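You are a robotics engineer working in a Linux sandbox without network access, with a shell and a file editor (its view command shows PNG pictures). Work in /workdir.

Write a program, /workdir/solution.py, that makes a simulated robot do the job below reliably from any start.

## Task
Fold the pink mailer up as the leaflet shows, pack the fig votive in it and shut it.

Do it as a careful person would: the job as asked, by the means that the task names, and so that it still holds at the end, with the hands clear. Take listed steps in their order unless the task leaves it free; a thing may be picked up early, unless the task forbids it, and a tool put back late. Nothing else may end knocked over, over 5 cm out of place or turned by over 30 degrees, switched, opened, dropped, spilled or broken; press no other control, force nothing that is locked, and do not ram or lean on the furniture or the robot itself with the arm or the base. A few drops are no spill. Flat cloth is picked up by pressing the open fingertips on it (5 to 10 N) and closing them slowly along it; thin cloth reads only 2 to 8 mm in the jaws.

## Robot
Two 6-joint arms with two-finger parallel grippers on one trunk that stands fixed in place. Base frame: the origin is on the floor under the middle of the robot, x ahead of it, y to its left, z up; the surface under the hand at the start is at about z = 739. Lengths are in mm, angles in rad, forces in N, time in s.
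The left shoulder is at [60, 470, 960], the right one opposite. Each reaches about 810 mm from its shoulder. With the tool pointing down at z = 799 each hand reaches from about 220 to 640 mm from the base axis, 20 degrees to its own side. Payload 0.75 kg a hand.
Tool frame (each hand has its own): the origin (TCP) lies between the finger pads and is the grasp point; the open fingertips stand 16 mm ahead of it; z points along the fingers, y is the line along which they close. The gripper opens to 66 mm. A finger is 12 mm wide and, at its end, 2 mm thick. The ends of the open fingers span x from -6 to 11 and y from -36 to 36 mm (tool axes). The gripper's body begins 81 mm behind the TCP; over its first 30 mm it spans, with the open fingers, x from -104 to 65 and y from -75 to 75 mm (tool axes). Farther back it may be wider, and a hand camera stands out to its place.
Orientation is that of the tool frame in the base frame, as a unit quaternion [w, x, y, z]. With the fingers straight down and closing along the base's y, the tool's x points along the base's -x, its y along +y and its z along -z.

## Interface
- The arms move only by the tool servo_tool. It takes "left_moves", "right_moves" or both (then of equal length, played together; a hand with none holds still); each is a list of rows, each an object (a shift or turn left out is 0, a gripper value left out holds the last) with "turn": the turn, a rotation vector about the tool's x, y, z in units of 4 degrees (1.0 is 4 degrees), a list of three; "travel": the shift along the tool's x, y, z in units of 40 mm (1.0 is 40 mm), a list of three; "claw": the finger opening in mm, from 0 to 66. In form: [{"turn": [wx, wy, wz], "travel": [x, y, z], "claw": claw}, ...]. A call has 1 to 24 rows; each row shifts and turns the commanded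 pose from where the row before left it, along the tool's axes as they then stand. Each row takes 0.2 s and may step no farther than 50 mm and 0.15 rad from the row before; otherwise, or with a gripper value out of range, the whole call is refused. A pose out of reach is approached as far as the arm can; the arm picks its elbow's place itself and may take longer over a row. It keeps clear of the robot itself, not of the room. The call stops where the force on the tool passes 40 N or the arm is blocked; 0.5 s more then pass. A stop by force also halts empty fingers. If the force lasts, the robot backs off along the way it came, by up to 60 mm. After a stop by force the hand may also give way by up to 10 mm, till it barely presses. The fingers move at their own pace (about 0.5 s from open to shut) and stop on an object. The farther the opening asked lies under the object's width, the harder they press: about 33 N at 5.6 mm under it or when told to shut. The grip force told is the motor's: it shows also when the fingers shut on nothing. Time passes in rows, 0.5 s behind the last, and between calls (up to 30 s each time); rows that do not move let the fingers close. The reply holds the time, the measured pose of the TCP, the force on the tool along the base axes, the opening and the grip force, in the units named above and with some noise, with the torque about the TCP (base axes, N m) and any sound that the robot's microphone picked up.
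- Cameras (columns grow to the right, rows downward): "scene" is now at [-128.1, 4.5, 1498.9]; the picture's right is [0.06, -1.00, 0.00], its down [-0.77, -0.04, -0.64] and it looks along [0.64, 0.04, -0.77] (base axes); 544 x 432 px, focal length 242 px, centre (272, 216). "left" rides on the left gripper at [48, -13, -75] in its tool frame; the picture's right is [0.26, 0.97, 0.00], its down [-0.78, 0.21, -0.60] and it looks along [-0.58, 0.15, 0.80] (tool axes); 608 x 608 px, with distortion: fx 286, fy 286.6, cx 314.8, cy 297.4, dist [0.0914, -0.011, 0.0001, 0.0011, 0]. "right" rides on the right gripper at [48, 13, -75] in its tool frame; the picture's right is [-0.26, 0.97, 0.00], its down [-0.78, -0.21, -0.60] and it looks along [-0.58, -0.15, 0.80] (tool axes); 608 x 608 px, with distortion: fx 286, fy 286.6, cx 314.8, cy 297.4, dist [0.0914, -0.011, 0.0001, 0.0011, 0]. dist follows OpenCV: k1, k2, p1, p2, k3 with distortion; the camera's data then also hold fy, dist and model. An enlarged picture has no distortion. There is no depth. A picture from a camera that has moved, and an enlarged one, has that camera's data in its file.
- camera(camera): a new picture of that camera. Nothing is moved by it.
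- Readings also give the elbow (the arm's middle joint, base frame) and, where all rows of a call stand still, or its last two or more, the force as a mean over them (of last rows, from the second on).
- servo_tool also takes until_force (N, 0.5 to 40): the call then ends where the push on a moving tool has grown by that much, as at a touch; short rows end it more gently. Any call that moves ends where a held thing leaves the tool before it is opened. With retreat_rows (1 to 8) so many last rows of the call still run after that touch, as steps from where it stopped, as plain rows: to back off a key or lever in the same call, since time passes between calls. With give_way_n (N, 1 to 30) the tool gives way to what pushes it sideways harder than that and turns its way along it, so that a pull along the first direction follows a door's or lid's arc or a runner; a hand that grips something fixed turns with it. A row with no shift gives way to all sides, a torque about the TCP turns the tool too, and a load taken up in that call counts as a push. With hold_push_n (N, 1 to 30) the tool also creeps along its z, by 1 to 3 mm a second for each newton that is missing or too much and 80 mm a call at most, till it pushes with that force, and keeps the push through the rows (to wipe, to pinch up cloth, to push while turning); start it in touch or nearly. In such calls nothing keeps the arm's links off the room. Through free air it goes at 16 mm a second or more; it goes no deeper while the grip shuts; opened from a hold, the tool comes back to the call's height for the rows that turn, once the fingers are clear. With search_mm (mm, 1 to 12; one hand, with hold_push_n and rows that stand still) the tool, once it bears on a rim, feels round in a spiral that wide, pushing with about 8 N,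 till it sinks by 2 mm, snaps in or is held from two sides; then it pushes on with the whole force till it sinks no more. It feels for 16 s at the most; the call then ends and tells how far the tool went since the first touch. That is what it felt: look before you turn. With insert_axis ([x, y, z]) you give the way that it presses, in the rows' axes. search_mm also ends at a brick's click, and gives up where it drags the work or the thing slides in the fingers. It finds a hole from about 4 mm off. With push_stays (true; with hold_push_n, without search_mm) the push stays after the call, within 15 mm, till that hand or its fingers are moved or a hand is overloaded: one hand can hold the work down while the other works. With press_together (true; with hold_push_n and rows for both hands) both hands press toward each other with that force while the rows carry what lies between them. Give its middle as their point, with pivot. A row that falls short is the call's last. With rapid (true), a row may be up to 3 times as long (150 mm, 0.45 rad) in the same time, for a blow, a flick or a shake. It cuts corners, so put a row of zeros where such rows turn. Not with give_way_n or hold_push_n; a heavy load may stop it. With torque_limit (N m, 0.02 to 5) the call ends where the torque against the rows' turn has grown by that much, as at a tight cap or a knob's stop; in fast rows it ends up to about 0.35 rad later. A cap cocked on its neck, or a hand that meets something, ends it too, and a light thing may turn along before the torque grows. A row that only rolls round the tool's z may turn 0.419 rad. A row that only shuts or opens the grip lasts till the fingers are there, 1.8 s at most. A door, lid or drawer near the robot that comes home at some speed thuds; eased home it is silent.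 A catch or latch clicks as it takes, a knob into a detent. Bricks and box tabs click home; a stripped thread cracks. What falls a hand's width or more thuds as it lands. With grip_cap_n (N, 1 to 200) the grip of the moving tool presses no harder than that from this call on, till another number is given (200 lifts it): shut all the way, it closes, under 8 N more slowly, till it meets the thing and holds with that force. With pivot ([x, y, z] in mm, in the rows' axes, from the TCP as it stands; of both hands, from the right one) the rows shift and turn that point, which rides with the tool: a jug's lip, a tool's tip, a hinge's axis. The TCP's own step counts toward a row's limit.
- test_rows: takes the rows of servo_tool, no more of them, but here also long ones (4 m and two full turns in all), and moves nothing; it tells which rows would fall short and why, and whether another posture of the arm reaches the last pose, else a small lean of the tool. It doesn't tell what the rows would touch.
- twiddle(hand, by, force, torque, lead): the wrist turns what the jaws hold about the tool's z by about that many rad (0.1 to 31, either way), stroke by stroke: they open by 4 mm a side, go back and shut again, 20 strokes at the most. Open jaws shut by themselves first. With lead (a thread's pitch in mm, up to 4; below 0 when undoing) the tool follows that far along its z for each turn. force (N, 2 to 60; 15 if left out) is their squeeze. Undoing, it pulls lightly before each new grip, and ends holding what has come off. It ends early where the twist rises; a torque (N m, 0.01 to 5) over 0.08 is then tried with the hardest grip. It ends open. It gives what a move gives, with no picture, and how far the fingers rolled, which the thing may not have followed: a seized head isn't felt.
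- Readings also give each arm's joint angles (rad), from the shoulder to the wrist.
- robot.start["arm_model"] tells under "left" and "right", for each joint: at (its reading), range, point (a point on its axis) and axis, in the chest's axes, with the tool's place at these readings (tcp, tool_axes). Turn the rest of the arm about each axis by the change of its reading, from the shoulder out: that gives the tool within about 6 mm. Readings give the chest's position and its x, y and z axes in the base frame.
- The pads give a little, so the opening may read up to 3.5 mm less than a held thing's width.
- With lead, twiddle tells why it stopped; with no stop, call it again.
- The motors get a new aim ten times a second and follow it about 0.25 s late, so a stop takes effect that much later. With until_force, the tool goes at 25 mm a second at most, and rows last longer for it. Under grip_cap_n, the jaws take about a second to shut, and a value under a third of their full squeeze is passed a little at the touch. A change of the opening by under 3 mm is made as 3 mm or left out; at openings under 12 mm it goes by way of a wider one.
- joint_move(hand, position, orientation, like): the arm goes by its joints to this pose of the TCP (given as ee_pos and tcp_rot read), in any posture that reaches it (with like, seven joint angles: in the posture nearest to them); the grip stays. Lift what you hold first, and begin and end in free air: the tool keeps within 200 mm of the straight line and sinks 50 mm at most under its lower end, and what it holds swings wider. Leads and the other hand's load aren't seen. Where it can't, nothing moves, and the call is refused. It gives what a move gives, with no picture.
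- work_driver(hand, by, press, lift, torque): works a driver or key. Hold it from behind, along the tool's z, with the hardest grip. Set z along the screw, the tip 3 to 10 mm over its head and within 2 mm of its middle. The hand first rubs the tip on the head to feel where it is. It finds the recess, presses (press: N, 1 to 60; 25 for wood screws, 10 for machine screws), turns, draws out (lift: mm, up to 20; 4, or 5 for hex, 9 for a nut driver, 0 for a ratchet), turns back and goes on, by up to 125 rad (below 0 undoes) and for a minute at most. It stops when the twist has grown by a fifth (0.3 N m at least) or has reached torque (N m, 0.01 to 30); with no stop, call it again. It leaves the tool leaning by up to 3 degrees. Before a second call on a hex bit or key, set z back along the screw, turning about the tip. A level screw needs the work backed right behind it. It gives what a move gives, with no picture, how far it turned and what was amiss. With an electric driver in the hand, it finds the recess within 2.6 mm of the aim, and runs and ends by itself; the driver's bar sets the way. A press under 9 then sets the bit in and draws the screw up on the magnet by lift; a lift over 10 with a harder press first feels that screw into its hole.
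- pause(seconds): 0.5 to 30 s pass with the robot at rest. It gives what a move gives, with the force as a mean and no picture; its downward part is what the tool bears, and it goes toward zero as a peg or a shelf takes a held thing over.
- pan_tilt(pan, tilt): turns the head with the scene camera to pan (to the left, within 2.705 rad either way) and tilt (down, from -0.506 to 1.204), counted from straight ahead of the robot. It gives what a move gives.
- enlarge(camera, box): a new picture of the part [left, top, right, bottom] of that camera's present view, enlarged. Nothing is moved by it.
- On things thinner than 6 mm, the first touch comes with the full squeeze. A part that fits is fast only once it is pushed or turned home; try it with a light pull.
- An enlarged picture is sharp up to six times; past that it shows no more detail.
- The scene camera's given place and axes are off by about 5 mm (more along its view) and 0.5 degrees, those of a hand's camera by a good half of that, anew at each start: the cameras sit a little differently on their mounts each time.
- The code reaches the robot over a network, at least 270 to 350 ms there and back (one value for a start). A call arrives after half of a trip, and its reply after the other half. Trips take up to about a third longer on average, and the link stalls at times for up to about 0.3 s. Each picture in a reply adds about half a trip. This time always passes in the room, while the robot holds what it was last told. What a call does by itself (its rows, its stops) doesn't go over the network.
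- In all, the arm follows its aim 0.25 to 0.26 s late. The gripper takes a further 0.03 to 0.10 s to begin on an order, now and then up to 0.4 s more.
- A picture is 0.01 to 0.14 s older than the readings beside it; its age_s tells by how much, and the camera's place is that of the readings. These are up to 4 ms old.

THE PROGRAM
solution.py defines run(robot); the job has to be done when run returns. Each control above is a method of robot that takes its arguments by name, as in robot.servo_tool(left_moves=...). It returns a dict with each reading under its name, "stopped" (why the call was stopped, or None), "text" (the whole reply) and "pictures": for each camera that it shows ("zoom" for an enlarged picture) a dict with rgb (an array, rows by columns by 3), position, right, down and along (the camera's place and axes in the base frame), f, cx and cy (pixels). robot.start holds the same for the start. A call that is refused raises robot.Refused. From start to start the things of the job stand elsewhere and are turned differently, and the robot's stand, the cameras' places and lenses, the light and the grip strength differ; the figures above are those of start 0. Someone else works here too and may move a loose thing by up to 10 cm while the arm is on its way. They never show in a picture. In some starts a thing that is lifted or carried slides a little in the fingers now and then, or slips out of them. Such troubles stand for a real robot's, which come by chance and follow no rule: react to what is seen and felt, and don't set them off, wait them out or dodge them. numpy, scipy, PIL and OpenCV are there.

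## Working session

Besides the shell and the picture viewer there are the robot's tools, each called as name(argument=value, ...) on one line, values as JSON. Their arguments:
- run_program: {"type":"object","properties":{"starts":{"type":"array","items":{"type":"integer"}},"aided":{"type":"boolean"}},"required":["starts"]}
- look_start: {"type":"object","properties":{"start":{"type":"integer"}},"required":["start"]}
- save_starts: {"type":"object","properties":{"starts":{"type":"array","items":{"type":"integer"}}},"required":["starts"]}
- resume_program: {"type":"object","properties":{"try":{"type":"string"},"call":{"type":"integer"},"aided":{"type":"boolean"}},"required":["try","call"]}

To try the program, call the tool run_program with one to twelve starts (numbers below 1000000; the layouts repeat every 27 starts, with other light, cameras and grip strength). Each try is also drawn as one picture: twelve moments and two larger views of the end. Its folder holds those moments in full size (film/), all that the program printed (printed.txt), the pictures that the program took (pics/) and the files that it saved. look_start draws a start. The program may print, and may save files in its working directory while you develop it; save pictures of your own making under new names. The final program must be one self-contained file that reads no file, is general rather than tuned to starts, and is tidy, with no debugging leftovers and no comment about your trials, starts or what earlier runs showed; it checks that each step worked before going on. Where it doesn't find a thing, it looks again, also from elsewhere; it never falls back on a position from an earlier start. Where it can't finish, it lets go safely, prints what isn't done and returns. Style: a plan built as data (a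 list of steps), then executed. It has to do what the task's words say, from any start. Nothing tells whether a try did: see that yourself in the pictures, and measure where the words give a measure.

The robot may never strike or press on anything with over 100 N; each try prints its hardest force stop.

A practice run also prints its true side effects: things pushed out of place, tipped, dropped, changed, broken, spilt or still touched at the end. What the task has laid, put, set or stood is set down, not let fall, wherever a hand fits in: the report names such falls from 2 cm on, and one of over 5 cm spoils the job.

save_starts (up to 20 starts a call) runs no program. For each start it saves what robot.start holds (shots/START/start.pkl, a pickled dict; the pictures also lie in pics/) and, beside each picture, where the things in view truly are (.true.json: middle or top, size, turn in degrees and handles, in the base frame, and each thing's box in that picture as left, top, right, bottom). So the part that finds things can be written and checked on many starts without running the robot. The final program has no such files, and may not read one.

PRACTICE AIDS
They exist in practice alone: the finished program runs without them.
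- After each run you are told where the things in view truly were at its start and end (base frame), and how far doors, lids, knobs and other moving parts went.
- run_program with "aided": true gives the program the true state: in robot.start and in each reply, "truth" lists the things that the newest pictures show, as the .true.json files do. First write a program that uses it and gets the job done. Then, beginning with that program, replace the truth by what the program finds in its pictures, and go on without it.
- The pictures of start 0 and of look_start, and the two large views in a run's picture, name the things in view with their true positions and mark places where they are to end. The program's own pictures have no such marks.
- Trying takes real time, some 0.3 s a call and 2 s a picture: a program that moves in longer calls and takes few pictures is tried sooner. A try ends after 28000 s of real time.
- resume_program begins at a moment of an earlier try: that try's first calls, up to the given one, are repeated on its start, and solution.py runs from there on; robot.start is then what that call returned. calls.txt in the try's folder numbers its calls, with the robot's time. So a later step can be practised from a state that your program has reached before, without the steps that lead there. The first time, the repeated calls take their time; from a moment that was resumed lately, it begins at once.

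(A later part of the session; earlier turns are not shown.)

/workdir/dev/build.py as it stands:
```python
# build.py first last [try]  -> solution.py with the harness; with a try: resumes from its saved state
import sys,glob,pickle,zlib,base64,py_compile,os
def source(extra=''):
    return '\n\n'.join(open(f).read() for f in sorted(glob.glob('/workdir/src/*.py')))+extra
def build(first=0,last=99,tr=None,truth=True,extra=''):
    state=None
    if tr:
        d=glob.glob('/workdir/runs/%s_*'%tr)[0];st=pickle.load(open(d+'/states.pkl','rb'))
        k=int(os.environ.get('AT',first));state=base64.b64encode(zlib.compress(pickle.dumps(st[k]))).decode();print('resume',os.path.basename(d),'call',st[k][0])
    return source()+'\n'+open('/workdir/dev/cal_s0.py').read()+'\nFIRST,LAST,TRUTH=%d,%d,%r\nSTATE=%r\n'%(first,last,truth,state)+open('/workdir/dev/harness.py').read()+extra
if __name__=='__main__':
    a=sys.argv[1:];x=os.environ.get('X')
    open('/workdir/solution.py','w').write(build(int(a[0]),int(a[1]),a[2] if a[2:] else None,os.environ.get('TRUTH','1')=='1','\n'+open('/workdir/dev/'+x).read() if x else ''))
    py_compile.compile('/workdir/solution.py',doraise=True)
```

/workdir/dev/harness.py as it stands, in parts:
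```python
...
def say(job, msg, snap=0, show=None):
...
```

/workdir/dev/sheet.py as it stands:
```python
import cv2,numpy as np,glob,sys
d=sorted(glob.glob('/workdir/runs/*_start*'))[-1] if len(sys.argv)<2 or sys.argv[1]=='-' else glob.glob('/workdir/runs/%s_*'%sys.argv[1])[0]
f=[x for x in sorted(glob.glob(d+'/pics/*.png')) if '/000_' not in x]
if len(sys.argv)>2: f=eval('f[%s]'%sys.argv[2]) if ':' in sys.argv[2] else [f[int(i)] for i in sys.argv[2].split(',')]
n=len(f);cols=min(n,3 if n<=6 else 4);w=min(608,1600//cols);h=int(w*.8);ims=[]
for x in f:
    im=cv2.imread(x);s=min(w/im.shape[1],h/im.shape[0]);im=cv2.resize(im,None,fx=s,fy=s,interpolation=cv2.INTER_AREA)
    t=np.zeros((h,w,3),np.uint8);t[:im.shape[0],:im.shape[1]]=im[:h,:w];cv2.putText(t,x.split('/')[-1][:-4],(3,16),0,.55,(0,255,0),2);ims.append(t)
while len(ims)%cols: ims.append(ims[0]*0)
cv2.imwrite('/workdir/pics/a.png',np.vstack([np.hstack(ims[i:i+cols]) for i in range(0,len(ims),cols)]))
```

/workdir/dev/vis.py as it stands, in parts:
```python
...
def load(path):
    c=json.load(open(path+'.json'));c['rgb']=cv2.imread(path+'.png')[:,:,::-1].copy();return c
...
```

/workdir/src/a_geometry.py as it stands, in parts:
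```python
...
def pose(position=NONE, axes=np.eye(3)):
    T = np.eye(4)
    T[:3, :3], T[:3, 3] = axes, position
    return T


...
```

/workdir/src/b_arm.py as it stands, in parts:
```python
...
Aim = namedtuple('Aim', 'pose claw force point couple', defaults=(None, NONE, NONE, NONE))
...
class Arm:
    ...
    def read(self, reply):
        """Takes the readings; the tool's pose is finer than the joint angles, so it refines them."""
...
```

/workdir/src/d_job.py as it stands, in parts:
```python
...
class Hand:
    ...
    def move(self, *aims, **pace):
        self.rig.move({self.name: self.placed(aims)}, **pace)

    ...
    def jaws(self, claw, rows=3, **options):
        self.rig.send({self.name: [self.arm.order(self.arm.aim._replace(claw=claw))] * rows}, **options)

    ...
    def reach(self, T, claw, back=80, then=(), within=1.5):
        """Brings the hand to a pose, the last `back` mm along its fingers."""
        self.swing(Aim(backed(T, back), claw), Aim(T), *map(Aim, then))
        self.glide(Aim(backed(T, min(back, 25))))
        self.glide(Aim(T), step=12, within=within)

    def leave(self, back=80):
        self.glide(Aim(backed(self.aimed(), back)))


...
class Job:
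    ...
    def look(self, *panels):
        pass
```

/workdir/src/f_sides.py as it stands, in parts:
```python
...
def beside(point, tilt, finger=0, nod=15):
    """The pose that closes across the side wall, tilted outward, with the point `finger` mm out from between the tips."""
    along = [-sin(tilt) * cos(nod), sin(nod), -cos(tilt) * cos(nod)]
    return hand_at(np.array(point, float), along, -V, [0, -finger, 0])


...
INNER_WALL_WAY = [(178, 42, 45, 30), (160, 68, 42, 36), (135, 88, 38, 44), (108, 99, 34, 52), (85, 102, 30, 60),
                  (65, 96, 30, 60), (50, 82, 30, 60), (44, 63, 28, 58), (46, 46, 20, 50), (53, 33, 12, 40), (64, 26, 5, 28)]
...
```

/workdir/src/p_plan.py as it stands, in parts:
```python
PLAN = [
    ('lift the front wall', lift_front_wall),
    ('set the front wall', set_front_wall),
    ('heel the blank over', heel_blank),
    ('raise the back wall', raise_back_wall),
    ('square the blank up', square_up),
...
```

resume_program(try="040_start0", call=180, aided=true)

```text
start 0: the program ran to its end; ended at 517 s after 56 calls; force stops 0; side effects: vt mailer right back ear is still touched; picture: runs/042_start0/film.png
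truly, at the start (base frame, mm): pink mailer middle [392.0, 53.0, 742.0], turned -45.0 degrees; fig votive middle [608.0, -151.0, 768.0], turned 139.0 degrees; pink mailer inside top [395.0, 56.0, 744.0], turned -45.0 degrees; pink mailer left back ear middle [375.0, 191.0, 743.0], turned to -0.0 degrees (shut 90.0, open 0.0); pink mailer left lid wing middle [444.0, 244.0, 743.0], turned to 0.0 degrees (shut 90.0, open 0.0); pink mailer left outer wall middle [309.0, 137.0, 742.0], turned to -0.0 degrees (shut 90.0, open 0.0); pink mailer left wall top middle [286.0, 160.0, 742.0], turned to -0.0 degrees (shut 90.0, open 0.0); pink mailer back wall middle [453.0, 114.0, 743.0], turned to 0.2 degrees (shut 90.0, open 0.0); pink mailer left inner wall middle [263.0, 183.0, 742.0], turned to -0.0 degrees (shut 90.0, open 0.0); grey silicone mat middle [482.0, 125.0, 741.0], turned -135.0 degrees; pink mailer lid middle [513.0, 174.0, 743.0], turned to 0.1 degrees (shut 90.0, open 0.0); pink mailer right front ear middle [410.0, -84.0, 742.0], turned to 0.0 degrees (shut 90.0, open 0.0); pink mailer front wall middle [332.0, -7.0, 742.0], turned to 0.0 degrees (shut 90.0, open 0.0); pink mailer left front ear middle [255.0, 71.0, 742.0], turned to 0.0 degrees (shut 90.0, open 0.0); pink mailer tuck flap middle [570.0, 231.0, 744.0], turned to -0.0 degrees (shut 90.0, open 0.0); pink mailer right outer wall middle [476.0, -30.0, 742.0], turned to -0.0 degrees (shut 90.0, open 0.0)
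truly, at the end (base frame, mm): pink mailer middle [361.0, 49.0, 743.0], turned -92.0 degrees; fig votive middle [607.0, -151.0, 768.0], turned 139.0 degrees; pink mailer inside top [365.0, 49.0, 744.0], turned -92.0 degrees; pink mailer right back ear middle [390.0, -37.0, 770.0], turned to 90.5 degrees (shut 90.0, open 0.0); pink mailer left inner wall middle [364.0, 148.0, 813.0], turned to 35.6 degrees (shut 90.0, open 0.0); pink mailer right front ear middle [324.0, -39.0, 772.0], turned to 81.8 degrees (shut 90.0, open 0.0); pink mailer right outer wall middle [358.0, -69.0, 742.0], turned to 0.8 degrees (shut 90.0, open 0.0); pink mailer left wall top middle [365.0, 173.0, 793.0], turned to 56.1 degrees (shut 90.0, open 0.0); pink mailer left front ear middle [330.0, 136.0, 773.0], turned to 88.1 degrees (shut 90.0, open 0.0); pink mailer right wall top middle [357.0, -102.0, 743.0], turned to 0.2 degrees (shut 90.0, open 0.0); pink mailer right lid wing middle [437.0, -53.0, 852.0], turned to 0.2 degrees (shut 90.0, open 0.0); pink mailer left outer wall middle [365.0, 156.0, 766.0], turned to 51.3 degrees (shut 90.0, open 0.0); pink mailer back wall middle [417.0, 47.0, 772.0], turned to 91.2 degrees (shut 90.0, open 0.0); pink mailer left back ear middle [395.0, 133.0, 771.0], turned to 89.4 degrees (shut 90.0, open 0.0); pink mailer left lid wing middle [444.0, 145.0, 852.0], turned to -1.4 degrees (shut 90.0, open 0.0); pink mailer right inner wall middle [356.0, -134.0, 743.0], turned to -0.0 degrees (shut 90.0, open 0.0)
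truly, parts that move: pink mailer left back ear turns from 90 (shut) to 0 (open) degrees: -0 at the start, -11.1 to 158.9 on the way, 89.4 at the end; pink mailer left lid wing turns from 90 (shut) to 0 (open) degrees: 0 at the start, -1.7 to 1.3 on the way, -1.4 at the end; pink mailer left outer wall turns from 90 (shut) to 0 (open) degrees: -0 at the start, -0 to 90.5 on the way, 51.3 at the end; pink mailer left wall top turns from 90 (shut) to 0 (open) degrees: -0 at the start, -0 to 98.3 on the way, 56.1 at the end; pink mailer back wall turns from 90 (shut) to 0 (open) degrees: 0.2 at the start, 0.2 to 92.4 on the way, 91.2 at the end; pink mailer left inner wall turns from 90 (shut) to 0 (open) degrees: -0 at the start, -0 to 64.9 on the way, 35.6 at the end; pink mailer lid turns from 90 (shut) to 0 (open) degrees: 0.1 at the start, -27.4 to 0.1 on the way, -26.5 at the end; pink mailer right front ear turns from 90 (shut) to 0 (open) degrees: 0 at the start, -6.6 to 155.3 on the way, 81.8 at the end
|r 46,-58,32 e1,-1,0 r0,0,0 F7,-2,11 g2 
  lift box 1,-1,0 1/0 Lo=82 |l -65,-25,118 e0,0,-2 r0,0,0 F-4,-3,1 g66 |r 46,-58,32 e1,0,0 r0,0,0 F8,-2,11 g2 
up box 1,-1,0 1/0 |l -65,-25,118 e0,0,-2 r0,0,0 F-4,-3,1 g66 |r 46,-58,32 e1,0,0 r0,0,0 F8,-2,11 g2 
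look box 1,-1,0 1/0 f=88 b=69 Lfe=91 Lbe=92 Llidw=-2 Lo=40 Lt=1 Li=1 Rfe=90 Rbe=80 
== 13 let go with the right hand (call 197, t=458)
look box 0,0,0 0/0 f=85 b=69 lid=-26 Lfe=91 Lbe=92 Llidw=-2 Lo=40 Lt=1 Li=1 Rfe=82 
== 14 hold the right back ear (call 201, t=465)
there box 0,0,0 0/0 |l -202,-20,89 e0,0,4 r0,0,0 F1,3,-4 g66 |r 84,37,41 e-1,0,2 r0,0,0 F3,-1,-4 g34 
holds box -3,3,1 -2/1 b=91 Rbe=87 |l -202,-20,89 e0,0,5 r0,0,0 F0,2,-2 g66 |r 82,24,33 e-2,0,4 r0,1,0 F-8,4,2 g2 
== 15 lock the left inner wall (call 212, t=484)
  push box -3,3,1 -2/1 |l -189,-12,31 e0,0,0 r0,0,0 F-1,-4,3 g30 |r 84,23,33 e-1,-1,4 r0,1,0 F-4,2,0 g2 
  push box -3,3,2 -2/1 Lo=51 |l -174,-12,57 e0,0,1 r0,0,0 F-1,0,-6 g36 |r 84,23,33 e-1,-1,4 r0,1,0 F-5,3,1 g2 
  push box -3,3,2 -2/1 Lo=64 Lt=3 |l -153,-12,75 e-1,0,1 r0,0,0 F-2,1,-5 g44 |r 84,23,33 e-1,-1,4 r0,1,0 F-4,2,2 g2 
  push box -3,3,3 -2/2 Lo=78 Li=3 |l -130,-12,85 e-1,0,0 r0,0,0 F-1,0,-4 g52 |r 84,23,33 e-1,-1,4 r0,1,0 F-2,1,1 g2 
  push box -3,3,3 -3/2 Lo=90 Lt=6 Li=4 |l -113,-13,85 e-2,-1,-2 r0,0,0 F-5,-5,3 g60 |r 84,23,33 e0,-1,4 r0,1,0 F-2,2,0 g2 
  push box 2,-5,3 2/2 Lt=23 Li=12 Rbe=92 |l -93,-11,80 e-2,1,-1 r0,0,0 F-6,-3,3 g59 |r 85,23,33 e0,-1,4 r0,1,0 F-1,1,2 g2 
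  push box 5,-6,0 3/0 Lt=50 Rbe=94 |l -78,-11,67 e-2,1,0 r0,0,0 F-7,-4,4 g60 |r 85,23,33 e0,-1,4 r0,0,0 F-2,2,0 g2 
  push box 5,-6,0 3/0 Lt=78 |l -71,-10,51 e-1,2,2 r0,0,1 F-6,-4,5 g60 |r 86,23,33 e1,-1,4 r0,0,0 F-2,1,0 g2 
  push box 5,-6,0 3/0 Lt=94 Li=16 |l -68,-10,42 e1,2,5 r0,-1,0 F-4,-4,4 g50 |r 86,23,33 e1,-1,4 r0,0,0 F-2,1,0 g2 
  push box 5,-6,0 3/0 Lfe=90 Lt=98 Li=38 |l -70,-11,33 e3,1,4 r1,-1,0 F-5,-4,5 g40 |r 86,23,33 e1,-1,4 r0,0,0 F-2,2,1 g2 
  push box 4,-6,0 3/0 f=86 Li=56 Rbe=92 |l -75,-11,28 e3,1,3 r0,-1,0 F-4,-4,4 g28 |r 85,22,33 e0,-2,4 r0,0,0 F-2,1,0 g2 
near box 2,-6,1 2/1 Lbe=90 Lo=89 Li=63 Rbe=91 |l -77,-11,29 e8,1,5 r1,-2,1 F-1,-3,4 g20 |r 85,21,33 e0,-3,4 r0,0,0 F-2,1,0 g2 
squeezed box 2,-6,1 2/1 Lt=96 Li=65 |l -77,-11,29 e8,1,5 r1,-2,1 F-1,-2,5 g20 |r 84,21,33 e0,-3,4 r0,0,0 F-2,0,0 g2 
open box 2,-6,0 2/0 Lt=92 Li=61 |l -77,-10,30 e8,2,6 r1,-2,1 F3,1,0 g31 |r 85,21,33 e0,-3,4 r0,0,0 F-1,0,0 g2 
look box 1,-6,1 1/0 b=91 Lfe=88 Lbe=89 Llidw=-1 Lo=51 Lt=56 Li=36 Rfe=82 Rbe=90
```

```bash
cd /workdir; head -10 runs/042_start0/printed.txt | cut -c1-150; python3 dev/sheet.py 042 0,4,5,6,7,8,9,10
```

```text
== 12 raise the left outer wall (call 180, t=430)
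heeled box 0,0,9 0/6 f=87 b=69 Lfe=91 Lbe=92 Llidw=-2 Li=1 Rfe=90 Rbe=80 Ro=6 |l -136,-30,94 e-2,-1,1 r0,0,0 F3,5,-4 g0 |r 47,-57,37 e-1,0,1 r0,0,0 F-
under box 1,1,11 0/6 |l -174,-25,34 e1,0,-1 r0,0,0 F0,-3,4 g66 |r 48,-57,38 e0,1,2 r0,0,0 F-7,4,-4 g2 
level box 2,-1,0 1/0 Lo=15 Lt=7 Li=6 Ro=1 |l -169,-23,62 e0,2,2 r0,0,0 F1,4,-8 g66 |r 46,-58,32 e1,-1,1 r0,0,0 F10,-4,10 g2 
  lift box 2,-1,0 1/0 Lo=21 |l -164,-24,75 e0,1,2 r0,0,0 F-1,0,-6 g66 |r 46,-58,32 e1,-1,1 r0,0,0 F9,-2,9 g2 
  lift box 2,-1,0 1/0 Lo=35 |l -146,-25,95 e0,0,1 r0,0,0 F-1,1,-7 g66 |r 46,-58,32 e1,-1,1 r0,0,0 F8,-2,9 g2 
  lift box 2,-1,0 1/0 Lo=49 |l -123,-25,110 e-1,0,0 r0,0,0 F-1,2,-5 g66 |r 46,-58,32 e1,-1,1 r0,0,0 F8,-2,10 g2 
  lift box 2,-1,0 1/0 Lo=65 |l -95,-26,117 e-1,-1,-2 r0,0,0 F-5,-5,2 g66 |r 46,-58,32 e1,-1,0 r0,0,0 F7,-2,11 g2 
  lift box 1,-1,0 1/0 Lo=82 |l -65,-25,118 e0,0,-2 r0,0,0 F-4,-3,1 g66 |r 46,-58,32 e1,0,0 r0,0,0 F8,-2,11 g2 
up box 1,-1,0 1/0 |l -65,-25,118 e0,0,-2 r0,0,0 F-4,-3,1 g66 |r 46,-58,32 e1,0,0 r0,0,0 F8,-2,11 g2 
```

View /workdir/pics/a.png

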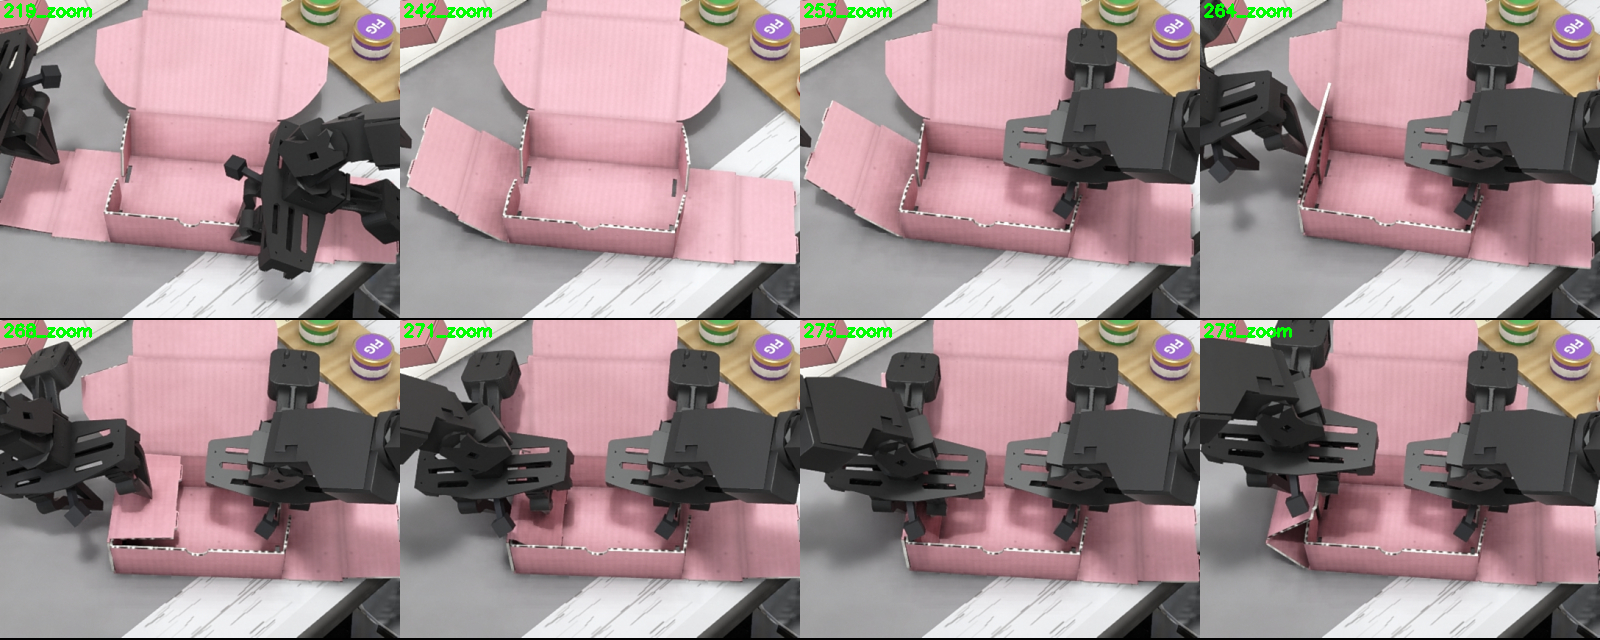

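```bash
cd /workdir/dev; cat > x4.py <<'E'
def over(job,side='left',v=-12):
    hand=job.hand(side)
    aims=[Aim(beside([u,v,z],tilt,-gap/2),gap) for u,z,tilt,gap in INNER_WALL_WAY]
    hand.reach(pose(20*U)@aims[0].pose,aims[0].claw,back=40,then=[aim.pose for aim in aims],within=3)
    hand.move(*aims[:-1],step=8,bend=4);say(job,'over')
def sq(job,side='left',v=-12):
    hand=job.hand(side);r=job.rig.robot
    hand.move(Aim(beside([89,v,14],4,17),34),Aim(beside([89,v,12],-4,14),28),step=3);say(job,'low');r.camera(camera='left')
    hand.jaws(0,rows=5,grip_cap_n=10);say(job,'shut');r.camera(camera='left')
    for t in (2,7,12):
        hand.move(Aim(beside([89,v,12],t,hand.arm.gap/2),0),bend=2);say(job,'tilt %d'%t)
    r.camera(camera='left')
    hand.jaws(0,rows=5,grip_cap_n=200);say(job,'hard')
    hand.move(Aim(beside([89,v,12],0,hand.arm.gap/2),0),bend=2);say(job,'tilt 0');r.camera(camera='left')
    hand.jaws(30);say(job,'open');r.camera(camera='left')
PLAN[15:]=[('over',over),('sq',sq)]
E
X=x4.py python3 build.py 15 16 042
```

```text
resume 042_start0 call 212
```

resume_program(try="042_start0", call=212, aided=true)

```text
start 0: the program ran to its end; ended at 516 s after 19 calls; force stops 0; side effects: vt mailer right back ear is still touched; vt mailer left inner is still touched; picture: runs/043_start0/film.png
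truly, at the start (base frame, mm): pink mailer middle [392.0, 53.0, 742.0], turned -45.0 degrees; fig votive middle [608.0, -151.0, 768.0], turned 139.0 degrees; pink mailer inside top [395.0, 56.0, 744.0], turned -45.0 degrees; pink mailer left back ear middle [375.0, 191.0, 743.0], turned to -0.0 degrees (shut 90.0, open 0.0); pink mailer left lid wing middle [444.0, 244.0, 743.0], turned to 0.0 degrees (shut 90.0, open 0.0); pink mailer left outer wall middle [309.0, 137.0, 742.0], turned to -0.0 degrees (shut 90.0, open 0.0); pink mailer left wall top middle [286.0, 160.0, 742.0], turned to -0.0 degrees (shut 90.0, open 0.0); pink mailer back wall middle [453.0, 114.0, 743.0], turned to 0.2 degrees (shut 90.0, open 0.0); pink mailer left inner wall middle [263.0, 183.0, 742.0], turned to -0.0 degrees (shut 90.0, open 0.0); grey silicone mat middle [482.0, 125.0, 741.0], turned -135.0 degrees; pink mailer lid middle [513.0, 174.0, 743.0], turned to 0.1 degrees (shut 90.0, open 0.0); pink mailer right front ear middle [410.0, -84.0, 742.0], turned to 0.0 degrees (shut 90.0, open 0.0); pink mailer front wall middle [332.0, -7.0, 742.0], turned to 0.0 degrees (shut 90.0, open 0.0); pink mailer left front ear middle [255.0, 71.0, 742.0], turned to 0.0 degrees (shut 90.0, open 0.0); pink mailer tuck flap middle [570.0, 231.0, 744.0], turned to -0.0 degrees (shut 90.0, open 0.0); pink mailer right outer wall middle [476.0, -30.0, 742.0], turned to -0.0 degrees (shut 90.0, open 0.0)
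truly, at the end (base frame, mm): pink mailer middle [364.0, 47.0, 742.0], turned -92.0 degrees; fig votive middle [607.0, -151.0, 768.0], turned 139.0 degrees; pink mailer inside top [368.0, 47.0, 744.0], turned -92.0 degrees; pink mailer left inner wall middle [366.0, 121.0, 775.0], turned to 84.1 degrees (shut 90.0, open 0.0); pink mailer left outer wall middle [366.0, 136.0, 772.0], turned to 88.7 degrees (shut 90.0, open 0.0); pink mailer right back ear middle [392.0, -38.0, 770.0], turned to 91.2 degrees (shut 90.0, open 0.0); pink mailer left front ear middle [332.0, 133.0, 773.0], turned to 89.6 degrees (shut 90.0, open 0.0); pink mailer left wall top middle [366.0, 133.0, 802.0], turned to 79.6 degrees (shut 90.0, open 0.0); pink mailer left back ear middle [397.0, 131.0, 770.0], turned to 89.5 degrees (shut 90.0, open 0.0); pink mailer right front ear middle [326.0, -40.0, 772.0], turned to 81.8 degrees (shut 90.0, open 0.0); pink mailer right outer wall middle [360.0, -71.0, 742.0], turned to 0.9 degrees (shut 90.0, open 0.0); pink mailer right wall top middle [359.0, -104.0, 743.0], turned to 0.2 degrees (shut 90.0, open 0.0); pink mailer right lid wing middle [439.0, -54.0, 852.0], turned to 0.2 degrees (shut 90.0, open 0.0); pink mailer back wall middle [419.0, 45.0, 772.0], turned to 91.3 degrees (shut 90.0, open 0.0); pink mailer front wall middle [304.0, 49.0, 771.0], turned to 84.8 degrees (shut 90.0, open 0.0); pink mailer right inner wall middle [358.0, -136.0, 743.0], turned to -0.0 degrees (shut 90.0, open 0.0)
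truly, parts that move: pink mailer left back ear turns from 90 (shut) to 0 (open) degrees: -0 at the start, -0 to 92.2 on the way, 89.5 at the end; pink mailer left lid wing turns from 90 (shut) to 0 (open) degrees: 0 at the start, -1.5 to 0 on the way, -1.5 at the end; pink mailer left outer wall turns from 90 (shut) to 0 (open) degrees: -0 at the start, -0 to 90.5 on the way, 88.7 at the end; pink mailer left wall top turns from 90 (shut) to 0 (open) degrees: -0 at the start, -0 to 98.7 on the way, 79.6 at the end; pink mailer back wall turns from 90 (shut) to 0 (open) degrees: 0.2 at the start, 0.2 to 91.3 on the way, 91.3 at the end; pink mailer left inner wall turns from 90 (shut) to 0 (open) degrees: -0 at the start, -0 to 92.7 on the way, 84.1 at the end; pink mailer lid turns from 90 (shut) to 0 (open) degrees: 0.1 at the start, -26.5 to 0.1 on the way, -26.5 at the end; pink mailer right front ear turns from 90 (shut) to 0 (open) degrees: 0 at the start, 0 to 90.1 on the way, 81.8 at the end
== 15 over (call 212, t=484)
over box 3,-4,0 2/0 f=86 b=91 Lfe=90 Lbe=92 Llidw=-2 Lo=90 Lt=99 Li=34 Rfe=82 Rbe=91 |l -70,-11,33 e3,1,4 r0,-1,0 F-4,-3,4 g40 |r 85,23,33 e0,-1,4 r0,1,0 F-3,2,0 g2 
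== 16 sq (call 218, t=498)
low box 3,-4,0 2/0 Li=60 |l -72,-11,15 e3,1,4 r0,-1,0 F-5,-3,6 g29 |r 85,23,33 e0,-1,4 r0,1,0 F-3,2,0 g2 
shut box 3,-4,0 2/0 |l -72,-11,15 e3,1,4 r0,-1,0 F-8,-5,7 g28 |r 85,23,32 e0,-1,4 r0,0,0 F-2,2,1 g2 
tilt 2 box 3,-4,0 2/0 Lbe=90 Lo=89 Lt=97 Li=64 |l -74,-11,15 e1,1,3 r0,0,0 F5,4,-2 g25 |r 85,23,33 e0,-1,4 r0,0,0 F-2,2,0 g2 
tilt 7 box 3,-4,0 2/0 Lt=94 Li=67 |l -74,-11,17 e2,1,3 r0,-1,0 F3,2,-3 g24 |r 85,23,33 e0,-1,4 r0,0,0 F-1,1,0 g2 
tilt 12 box 3,-4,0 1/0 Lt=87 Li=78 |l -76,-11,17 e1,1,3 r0,0,0 F6,4,-4 g21 |r 85,23,33 e0,-1,4 r0,0,0 F-2,1,1 g2 
hard box 3,-4,0 1/0 Lt=82 Li=85 |l -77,-11,18 e1,1,3 r0,-1,0 F2,1,-3 g19 |r 85,23,33 e0,-1,4 r0,0,0 F-2,2,1 g2 
tilt 0 box 3,-4,0 1/0 Lo=90 Lt=77 Li=91 |l -76,-11,17 e3,1,5 r0,-1,1 F-7,-6,10 g18 |r 86,23,33 e1,-1,4 r0,0,0 F0,1,2 g2 
open box 3,-3,0 1/0 Lo=89 Lt=80 Li=84 |l -77,-11,14 e3,1,2 r0,0,0 F-2,-1,4 g30 |r 86,23,33 e1,-1,4 r0,0,0 F-1,1,1 g2
```

```bash
cd /workdir; python3 dev/sheet.py 043 -5:
```

```text
(no output)
```

View /workdir/pics/a.png

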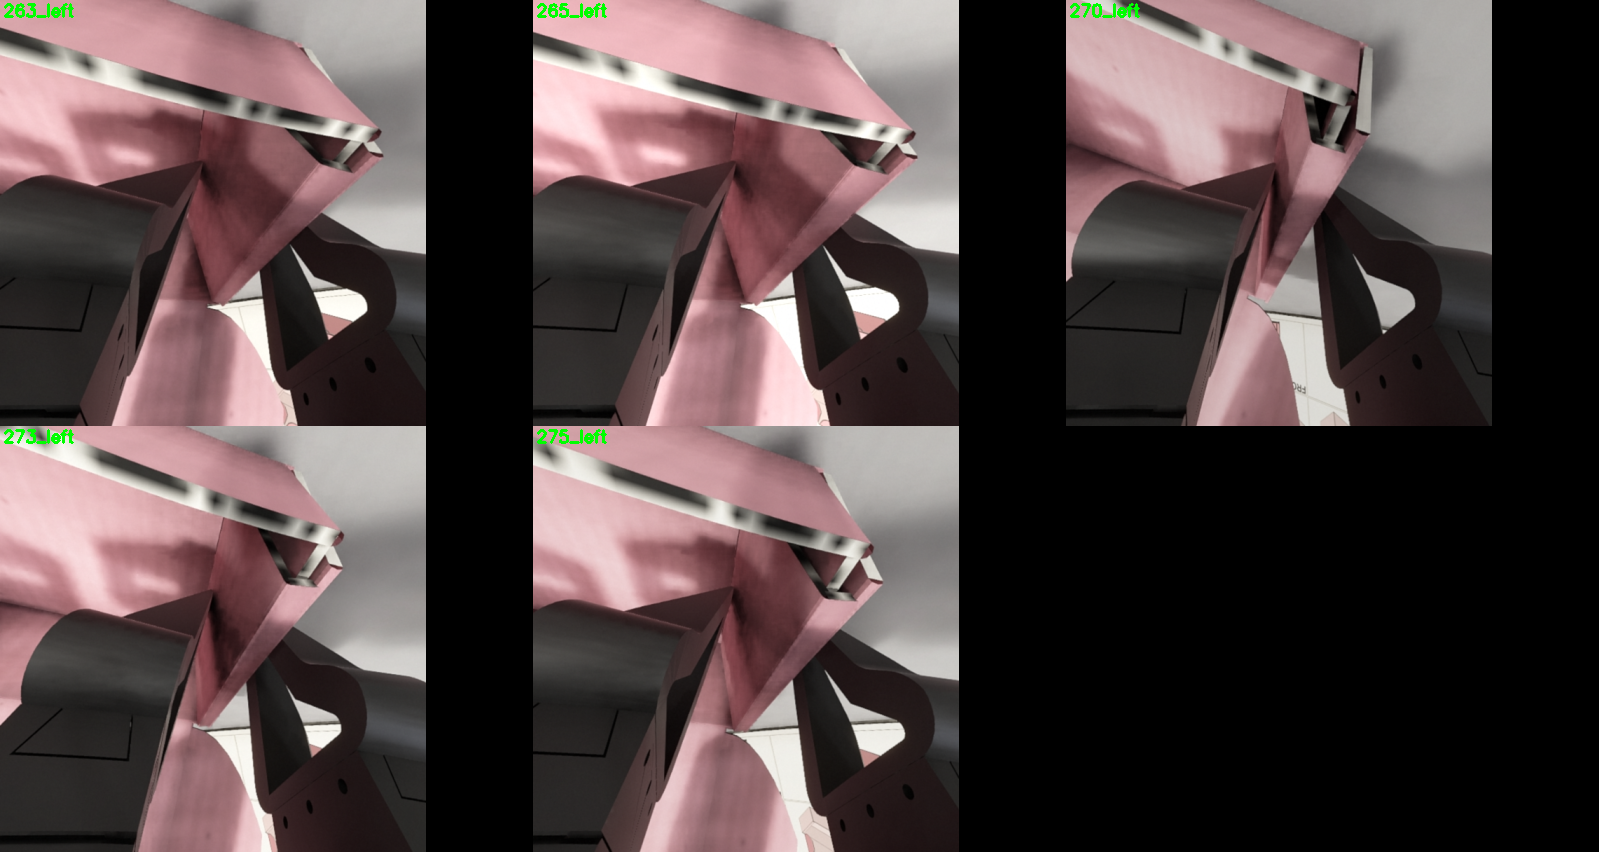

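```bash
cd /workdir/dev; python3 - <<'E'
s=open('x4.py').read()
i=s.index('def sq');j=s.index('PLAN[')
s=s[:i]+'''def sq(job,side='left',v=-12):
    hand=job.hand(side);r=job.rig.robot
    hand.move(Aim(beside([89,v,14],4,17),34),Aim(beside([89,v,11],-4,14),28),step=3);say(job,'low')
    for k in range(5):
        hand.jaws(0,rows=4,grip_cap_n=200);say(job,'shut')
        hand.move(Aim(beside([89,v,11],12,hand.arm.gap/2),0),bend=2);say(job,'tilt')
        if job.rig.clicks: break
        g=hand.arm.gap+5;hand.jaws(g)
        hand.move(Aim(beside([89,v,11],-4,g/2),g),bend=3);say(job,'back')
    r.camera(camera='left')
    hand.jaws(30);say(job,'open');r.camera(camera='left');hand.leave(70);job.look()
'''+s[j:]
open('x4.py','w').write(s)
E
X=x4.py python3 build.py 16 16 043
```

```text
resume 043_start0 call 218
```

resume_program(try="043_start0", call=218, aided=true)

```text
start 0: the program ran to its end; ended at 552 s after 26 calls; force stops 0; side effects: vt mailer right back ear is still touched; picture: runs/044_start0/film.png
truly, at the start (base frame, mm): pink mailer middle [392.0, 53.0, 742.0], turned -45.0 degrees; fig votive middle [608.0, -151.0, 768.0], turned 139.0 degrees; pink mailer inside top [395.0, 56.0, 744.0], turned -45.0 degrees; pink mailer left back ear middle [375.0, 191.0, 743.0], turned to -0.0 degrees (shut 90.0, open 0.0); pink mailer left lid wing middle [444.0, 244.0, 743.0], turned to 0.0 degrees (shut 90.0, open 0.0); pink mailer left outer wall middle [309.0, 137.0, 742.0], turned to -0.0 degrees (shut 90.0, open 0.0); pink mailer left wall top middle [286.0, 160.0, 742.0], turned to -0.0 degrees (shut 90.0, open 0.0); pink mailer back wall middle [453.0, 114.0, 743.0], turned to 0.2 degrees (shut 90.0, open 0.0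); pink mailer left inner wall middle [263.0, 183.0, 742.0], turned to -0.0 degrees (shut 90.0, open 0.0); grey silicone mat middle [482.0, 125.0, 741.0], turned -135.0 degrees; pink mailer lid middle [513.0, 174.0, 743.0], turned to 0.1 degrees (shut 90.0, open 0.0); pink mailer right front ear middle [410.0, -84.0, 742.0], turned to 0.0 degrees (shut 90.0, open 0.0); pink mailer front wall middle [332.0, -7.0, 742.0], turned to 0.0 degrees (shut 90.0, open 0.0); pink mailer left front ear middle [255.0, 71.0, 742.0], turned to 0.0 degrees (shut 90.0, open 0.0); pink mailer tuck flap middle [570.0, 231.0, 744.0], turned to -0.0 degrees (shut 90.0, open 0.0); pink mailer right outer wall middle [476.0, -30.0, 742.0], turned to -0.0 degrees (shut 90.0, open 0.0)
truly, at the end (base frame, mm): pink mailer middle [355.0, 47.0, 745.0], turned -89.0 degrees; fig votive middle [607.0, -151.0, 768.0], turned 139.0 degrees; pink mailer inside top [359.0, 47.0, 747.0], turned -89.0 degrees; pink mailer right back ear middle [391.0, -36.0, 774.0], turned to 93.9 degrees (shut 90.0, open 0.0); pink mailer left inner wall middle [352.0, 140.0, 806.0], turned to 65.0 degrees (shut 90.0, open 0.0); pink mailer left wall top middle [351.0, 169.0, 798.0], turned to 51.1 degrees (shut 90.0, open 0.0); pink mailer left front ear middle [318.0, 131.0, 777.0], turned to 87.0 degrees (shut 90.0, open 0.0); pink mailer right front ear middle [322.0, -43.0, 773.0], turned to 81.8 degrees (shut 90.0, open 0.0); pink mailer right outer wall middle [358.0, -71.0, 743.0], turned to 0.9 degrees (shut 90.0, open 0.0); pink mailer left outer wall middle [352.0, 153.0, 771.0], turned to 52.0 degrees (shut 90.0, open 0.0); pink mailer right wall top middle [358.0, -104.0, 743.0], turned to 0.3 degrees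 (shut 90.0, open 0.0); pink mailer right lid wing middle [447.0, -53.0, 851.0], turned to 0.2 degrees (shut 90.0, open 0.0); pink mailer back wall middle [414.0, 47.0, 776.0], turned to 84.2 degrees (shut 90.0, open 0.0); pink mailer left lid wing middle [443.0, 145.0, 855.0], turned to -1.4 degrees (shut 90.0, open 0.0); pink mailer front wall middle [295.0, 45.0, 773.0], turned to 84.4 degrees (shut 90.0, open 0.0); pink mailer right inner wall middle [359.0, -136.0, 743.0], turned to 0.1 degrees (shut 90.0, open 0.0)
truly, parts that move: pink mailer left back ear turns from 90 (shut) to 0 (open) degrees: -0 at the start, -0 to 92.1 on the way, 88.1 at the end; pink mailer left lid wing turns from 90 (shut) to 0 (open) degrees: 0 at the start, -1.5 to 0 on the way, -1.4 at the end; pink mailer left outer wall turns from 90 (shut) to 0 (open) degrees: -0 at the start, -0 to 90.5 on the way, 52 at the end; pink mailer left wall top turns from 90 (shut) to 0 (open) degrees: -0 at the start, -0 to 98.7 on the way, 51.1 at the end; pink mailer back wall turns from 90 (shut) to 0 (open) degrees: 0.2 at the start, 0.2 to 91.4 on the way, 84.2 at the end; pink mailer left inner wall turns from 90 (shut) to 0 (open) degrees: -0 at the start, -0 to 118.5 on the way, 65 at the end; pink mailer lid turns from 90 (shut) to 0 (open) degrees: 0.1 at the start, -26.5 to 0.1 on the way, -26.5 at the end; pink mailer right front ear turns from 90 (shut) to 0 (open) degrees: 0 at the start, 0 to 81.8 on the way, 81.8 at the end
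== 16 sq (call 218, t=498)
low box 3,-4,0 2/0 f=86 b=91 Lfe=90 Lbe=92 Lo=90 Lt=98 Li=60 Rfe=82 Rbe=91 |l -72,-11,16 e3,1,6 r0,-1,1 F-7,-5,9 g28 |r 85,23,33 e0,-1,4 r0,0,0 F-3,3,0 g2 
shut box 6,-2,0 1/0 Lbe=90 Lt=69 Li=111 Rbe=93 |l -78,-8,15 e-3,4,5 r0,0,1 F-12,-4,14 g9 |r 88,24,33 e3,0,4 r0,0,-1 F-1,0,4 g2 
tilt box 1,-4,2 0/1 Lt=58 Li=118 Rbe=91 |l -83,-8,16 e2,4,4 r1,0,-1 F12,9,-4 g12 |r 83,20,37 e-2,-4,8 r0,1,0 F-2,-2,7 g2 
back box 0,-4,2 1/2 f=85 b=89 Lo=89 Lt=74 Li=98 |l -81,-12,11 e0,0,0 r0,0,1 F-7,-5,3 g18 |r 84,21,36 e-1,-3,7 r0,1,0 F-1,0,2 g2 
shut box 4,-3,2 1/1 Lt=69 Li=111 Rbe=92 |l -81,-11,11 e0,1,0 r0,0,1 F-9,-5,3 g9 |r 86,23,36 e1,-1,7 r0,1,0 F1,1,0 g2 
tilt box -1,-6,2 0/1 Lt=60 Li=118 Rbe=90 |l -84,-12,10 e0,0,-2 r0,1,-1 F10,8,-7 g12 |r 82,19,38 e-3,-5,9 r0,1,0 F-1,-2,8 g2 
back box 0,-4,3 1/2 b=88 Lt=73 Li=100 |l -81,-13,11 e0,-1,0 r0,0,1 F-7,-4,2 g17 |r 84,21,37 e-1,-3,8 r0,1,0 F0,-1,2 g2 
shut box 3,-4,3 1/2 Lt=68 Li=112 Rbe=92 |l -82,-13,11 e-1,-1,0 r0,0,1 F-8,-4,2 g8 |r 85,23,37 e0,-1,8 r0,1,0 F2,1,3 g2 
tilt box -1,-6,3 1/1 Lt=61 Li=117 Rbe=89 |l -84,-14,9 e1,-2,-3 r0,1,-1 F12,8,-6 g12 |r 82,21,39 e-3,-3,10 r0,1,1 F0,-2,8 g3 
back box 0,-4,3 0/2 Lt=73 Li=100 |l -81,-13,10 e-1,-1,0 r0,0,1 F-7,-4,2 g17 |r 84,22,37 e-1,-2,9 r0,1,0 F2,0,1 g2 
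shut box 3,-4,2 1/2 Lt=69 Li=111 Rbe=92 |l -82,-13,9 e-1,-1,-1 r0,0,1 F-5,-2,3 g9 |r 85,23,37 e0,-1,8 r0,1,0 F3,1,2 g2 
tilt box -2,-6,2 0/1 Lt=61 Li=116 Rbe=88 |l -85,-14,8 e-1,-2,-4 r0,1,-1 F11,7,-8 g12 |r 82,21,40 e-3,-3,11 r0,1,1 F-2,-1,8 g3 
back box 0,-4,4 0/2 b=86 Lt=73 Li=100 Rbe=90 |l -81,-13,10 e-1,-1,0 r0,0,0 F-6,-4,2 g17 |r 84,23,38 e-1,-1,9 r0,1,0 F3,1,1 g2 
shut box 3,-4,3 1/2 Lt=69 Li=112 Rbe=92 |l -82,-13,10 e-1,-1,-1 r0,0,1 F-5,-2,3 g8 |r 86,24,38 e1,0,9 r0,1,0 F3,0,2 g2 
tilt box -2,-7,2 0/1 Lt=62 Li=116 Rbe=88 |l -85,-15,7 e0,-3,-5 r0,1,-1 F12,7,-8 g12 |r 81,21,40 e-4,-3,11 r0,1,1 F-1,-2,8 g3 
back box 0,-4,3 0/2 b=84 Lt=69 Li=103 Rbe=90 |l -81,-13,10 e0,-1,-1 r0,0,0 F-5,-3,3 g17 |r 84,23,39 e-1,-1,10 r0,1,0 F2,0,2 g2 
open box 0,-4,2 0/2 Li=95 |l -80,-13,10 e1,-1,-1 r0,0,0 F0,-1,2 g30 |r 84,23,39 e-1,-1,10 r0,1,0 F1,0,3 g2 
look box 4,-12,3 4/2 f=84 b=84 Lfe=87 Lbe=88 Llidw=-1 Lo=52 Lt=51 Li=65 Rfe=82 Rbe=94
```

```bash
cd /workdir/dev; python3 - <<'E'
s=open('x4.py').read()
i=s.index('def sq');j=s.index('PLAN[')
s=s[:i]+'''def sq(job,side='left',v=-12):
    hand=job.hand(side);r=job.rig.robot
    hand.move(Aim(beside([89,v,14],4,17),34),Aim(beside([89,v,11],-2,14),28),step=3);say(job,'low')
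    hand.move(Aim(beside([89,v,11],-2,5),0),step=3,rest=4,grip_cap_n=200);say(job,'shut')
    for c in (12,6,3):
        hand.jaws(0,rows=4,grip_cap_n=c);say(job,'cap %d'%c);print(hand.arm.grip)
    hand.jaws(0,rows=4,grip_cap_n=8)
    for z in (7,4,1):
        hand.move(Aim(beside([89,v,z],-2,5),0,-8*Z),step=1.5);say(job,'down')
    r.camera(camera='left')
    hand.jaws(0,rows=4,grip_cap_n=200);say(job,'hard')
    hand.jaws(30);say(job,'open');r.camera(camera='left');hand.leave(70);job.look()
'''+s[j:]
open('x4.py','w').write(s)
E
X=x4.py python3 build.py 16 16 043
```

```text
resume 043_start0 call 218
```

resume_program(try="043_start0", call=218, aided=true)

```text
start 0: the program ran to its end; ended at 518 s after 12 calls; force stops 0; side effects: vt mailer is still touched; vt mailer right back ear is still touched; picture: runs/045_start0/film.png
truly, at the start (base frame, mm): pink mailer middle [392.0, 53.0, 742.0], turned -45.0 degrees; fig votive middle [608.0, -151.0, 768.0], turned 139.0 degrees; pink mailer inside top [395.0, 56.0, 744.0], turned -45.0 degrees; pink mailer left back ear middle [375.0, 191.0, 743.0], turned to -0.0 degrees (shut 90.0, open 0.0); pink mailer left lid wing middle [444.0, 244.0, 743.0], turned to 0.0 degrees (shut 90.0, open 0.0); pink mailer left outer wall middle [309.0, 137.0, 742.0], turned to -0.0 degrees (shut 90.0, open 0.0); pink mailer left wall top middle [286.0, 160.0, 742.0], turned to -0.0 degrees (shut 90.0, open 0.0); pink mailer back wall middle [453.0, 114.0, 743.0], turned to 0.2 degrees (shut 90.0, open 0.0); pink mailer left inner wall middle [263.0, 183.0, 742.0], turned to -0.0 degrees (shut 90.0, open 0.0); grey silicone mat middle [482.0, 125.0, 741.0], turned -135.0 degrees; pink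 mailer lid middle [513.0, 174.0, 743.0], turned to 0.1 degrees (shut 90.0, open 0.0); pink mailer right front ear middle [410.0, -84.0, 742.0], turned to 0.0 degrees (shut 90.0, open 0.0); pink mailer front wall middle [332.0, -7.0, 742.0], turned to 0.0 degrees (shut 90.0, open 0.0); pink mailer left front ear middle [255.0, 71.0, 742.0], turned to 0.0 degrees (shut 90.0, open 0.0); pink mailer tuck flap middle [570.0, 231.0, 744.0], turned to -0.0 degrees (shut 90.0, open 0.0); pink mailer right outer wall middle [476.0, -30.0, 742.0], turned to -0.0 degrees (shut 90.0, open 0.0)
truly, at the end (base frame, mm): pink mailer middle [364.0, 46.0, 742.0], turned -92.0 degrees; fig votive middle [607.0, -151.0, 768.0], turned 139.0 degrees; pink mailer inside top [368.0, 46.0, 744.0], turned -92.0 degrees; pink mailer left outer wall middle [366.0, 134.0, 772.0], turned to 89.6 degrees (shut 90.0, open 0.0); pink mailer left inner wall middle [366.0, 127.0, 773.0], turned to 98.1 degrees (shut 90.0, open 0.0); pink mailer right back ear middle [392.0, -39.0, 770.0], turned to 91.3 degrees (shut 90.0, open 0.0); pink mailer left front ear middle [334.0, 132.0, 771.0], turned to 89.6 degrees (shut 90.0, open 0.0); pink mailer left wall top middle [366.0, 131.0, 802.0], turned to 81.2 degrees (shut 90.0, open 0.0); pink mailer right front ear middle [328.0, -41.0, 771.0], turned to 81.8 degrees (shut 90.0, open 0.0); pink mailer right outer wall middle [360.0, -72.0, 743.0], turned to 0.8 degrees (shut 90.0, open 0.0); pink mailer right wall top middle [359.0, -105.0, 743.0], turned to 0.2 degrees (shut 90.0, open 0.0); pink mailer right lid wing middle [439.0, -55.0, 852.0], turned to 0.2 degrees (shut 90.0, open 0.0); pink mailer back wall middle [419.0, 44.0, 772.0], turned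 to 91.1 degrees (shut 90.0, open 0.0); pink mailer front wall middle [306.0, 48.0, 771.0], turned to 88.0 degrees (shut 90.0, open 0.0); pink mailer right inner wall middle [358.0, -137.0, 744.0], turned to -0.0 degrees (shut 90.0, open 0.0); pink mailer lid middle [442.0, 44.0, 851.0], turned to -26.3 degrees (shut 90.0, open 0.0)
truly, parts that move: pink mailer left back ear turns from 90 (shut) to 0 (open) degrees: -0 at the start, -0 to -0 on the way, -0 at the end; pink mailer left lid wing turns from 90 (shut) to 0 (open) degrees: 0 at the start, -1.5 to 0 on the way, -1.5 at the end; pink mailer left outer wall turns from 90 (shut) to 0 (open) degrees: -0 at the start, -0 to 90.4 on the way, 89.6 at the end; pink mailer left wall top turns from 90 (shut) to 0 (open) degrees: -0 at the start, -0 to 98.7 on the way, 81.2 at the end; pink mailer back wall turns from 90 (shut) to 0 (open) degrees: 0.2 at the start, 0.2 to 91.3 on the way, 91.1 at the end; pink mailer left inner wall turns from 90 (shut) to 0 (open) degrees: -0 at the start, -0 to 110.7 on the way, 98.1 at the end; pink mailer lid turns from 90 (shut) to 0 (open) degrees: 0.1 at the start, -26.4 to 0.1 on the way, -26.3 at the end; pink mailer right front ear turns from 90 (shut) to 0 (open) degrees: 0 at the start, 0 to 81.8 on the way, 81.8 at the end
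== 16 sq (call 218, t=498)
low box 3,-4,0 2/0 f=86 b=91 Lfe=90 Llidw=-2 Lo=90 Lt=98 Li=60 Rfe=82 Rbe=91 |l -73,-11,16 e2,1,6 r0,-1,1 F-6,-5,9 g27 |r 85,23,33 e0,-1,4 r0,1,0 F-3,3,1 g2 
shut box 4,-3,0 2/0 Lt=69 Li=111 |l -81,-10,18 e3,2,7 r0,-1,0 F2,3,-1 g8 |r 86,23,33 e1,-1,4 r0,0,0 F-1,1,2 g2 
cap 12 box 4,-3,0 1/0 |l -81,-10,18 e3,2,7 r1,-1,0 F5,3,1 g9 |r 86,23,33 e1,-1,4 r0,0,0 F-1,1,1 g2 
14.8
cap 6 box 4,-3,0 1/0 |l -81,-10,18 e3,2,7 r1,-1,0 F2,1,-3 g9 |r 86,23,33 e1,-1,4 r0,0,0 F-1,1,0 g2 
7.2
cap 3 box 4,-3,0 1/0 |l -81,-10,18 e3,2,7 r1,-1,0 F3,2,-2 g9 |r 86,23,33 e1,-1,4 r0,0,0 F-1,2,-1 g2 
4.3
   [225 heard: click, click]
down box 3,-3,0 1/0 lid=-26 Lt=81 Li=99 |l -81,-11,10 e3,1,4 r0,-1,0 F3,1,13 g10 |r 86,23,33 e1,-1,4 r0,0,0 F-1,0,2 g2 
down box 3,-3,0 1/0 f=88 |l -81,-12,7 e3,0,3 r0,-1,0 F3,1,11 g9 |r 86,23,33 e1,-1,4 r0,0,0 F-1,1,0 g2 
down box 3,-3,0 1/0 |l -81,-12,4 e3,0,4 r0,-1,0 F3,1,13 g9 |r 86,23,33 e1,-1,4 r0,0,0 F0,1,1 g2 
hard box 3,-3,0 1/0 |l -81,-12,4 e3,0,3 r0,-1,0 F0,-1,14 g8 |r 86,23,33 e1,-1,4 r0,0,0 F-1,1,-1 g2 
FAILED a hand fell short of its aim ['sq:921', 'jaws:440']
```

```bash
cd /workdir; python3 - <<'E'
import pickle
L=pickle.load(open('runs/045_start0/log.pkl','rb'))
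for n,k,r in L[-7:]: print(n,r['stopped'],'|',r['text'][:330].replace('\n',' '),'\n')
E
python3 dev/sheet.py 045 -1:
```

```text
servo_tool None | t: 508.7 left_ee_pos: [356.6, 122.2, 775.6] left_tcp_rot: [0.146, 0.01, 0.989, -0.014] left_wrist_force: [3.5, -5.6, 0.6] left_mean force: [3.29, -4.82, 0.33] left_torque: [0.2, 0.05, 0.12] left_finger_gap: 9.0 left_grasp_force: 6.0 left_joint angles: [0.96, 0.557, 0.0, 1.82, -0.394, 0.604, 1.246] left_elbow: [179.9, 299.0, 1183 

servo_tool None | t: 510.3 left_ee_pos: [355.5, 122.4, 768.3] left_tcp_rot: [0.144, 0.01, 0.989, -0.012] left_wrist_force: [1.3, -3.1, 12.9] left_torque: [0.12, 0.09, 0.15] left_finger_gap: 9.5 left_grasp_force: 7.5 left_joint angles: [0.962, 0.574, 0.0, 1.819, -0.398, 0.595, 1.257] left_elbow: [181.9, 295.2, 1178.9] right_ee_pos: [379.1, -28.1,  

servo_tool None | t: 511.8 left_ee_pos: [355.0, 122.4, 764.5] left_tcp_rot: [0.142, 0.009, 0.99, -0.011] left_wrist_force: [1.3, -2.8, 11.4] left_torque: [0.06, 0.09, 0.16] left_finger_gap: 9.4 left_grasp_force: 7.3 left_joint angles: [0.962, 0.583, 0.0, 1.819, -0.4, 0.59, 1.26] left_elbow: [183.0, 294.0, 1177.9] right_ee_pos: [379.0, -28.1, 790. 

servo_tool None | t: 513.2 left_ee_pos: [354.8, 122.5, 762.2] left_tcp_rot: [0.143, 0.009, 0.99, -0.011] left_wrist_force: [1.3, -3.4, 12.9] left_torque: [0.12, 0.08, 0.16] left_finger_gap: 9.2 left_grasp_force: 6.7 left_joint angles: [0.963, 0.588, 0.0, 1.819, -0.403, 0.585, 1.264] left_elbow: [182.9, 293.0, 1176.2] right_ee_pos: [379.0, -28.0,  

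camera None | taken 

servo_tool None | t: 515.3 left_ee_pos: [354.8, 122.6, 762.1] left_tcp_rot: [0.143, 0.009, 0.99, -0.012] left_wrist_force: [-0.9, 0.2, 13.8] left_mean force: [-0.56, -0.29, 14.16] left_torque: [-0.25, -0.23, 0.04] left_finger_gap: 8.3 left_grasp_force: 32.8 left_joint angles: [0.962, 0.588, 0.0, 1.819, -0.401, 0.585, 1.264] left_elbow: [184.1, 29 

servo_tool None | t: 517.8 left_ee_pos: [356.1, 125.6, 762.6] left_tcp_rot: [0.14, 0.006, 0.99, -0.008] left_wrist_force: [-1.3, 3.6, 3.0] left_mean force: [-1.59, 4.33, 3.64] left_torque: [0.17, 0.02, -0.03] left_finger_gap: 29.9 left_grasp_force: 0.0 left_joint angles: [0.956, 0.586, 0.0, 1.817, -0.396, 0.595, 1.255] left_elbow: [185.0, 294.1,  
```

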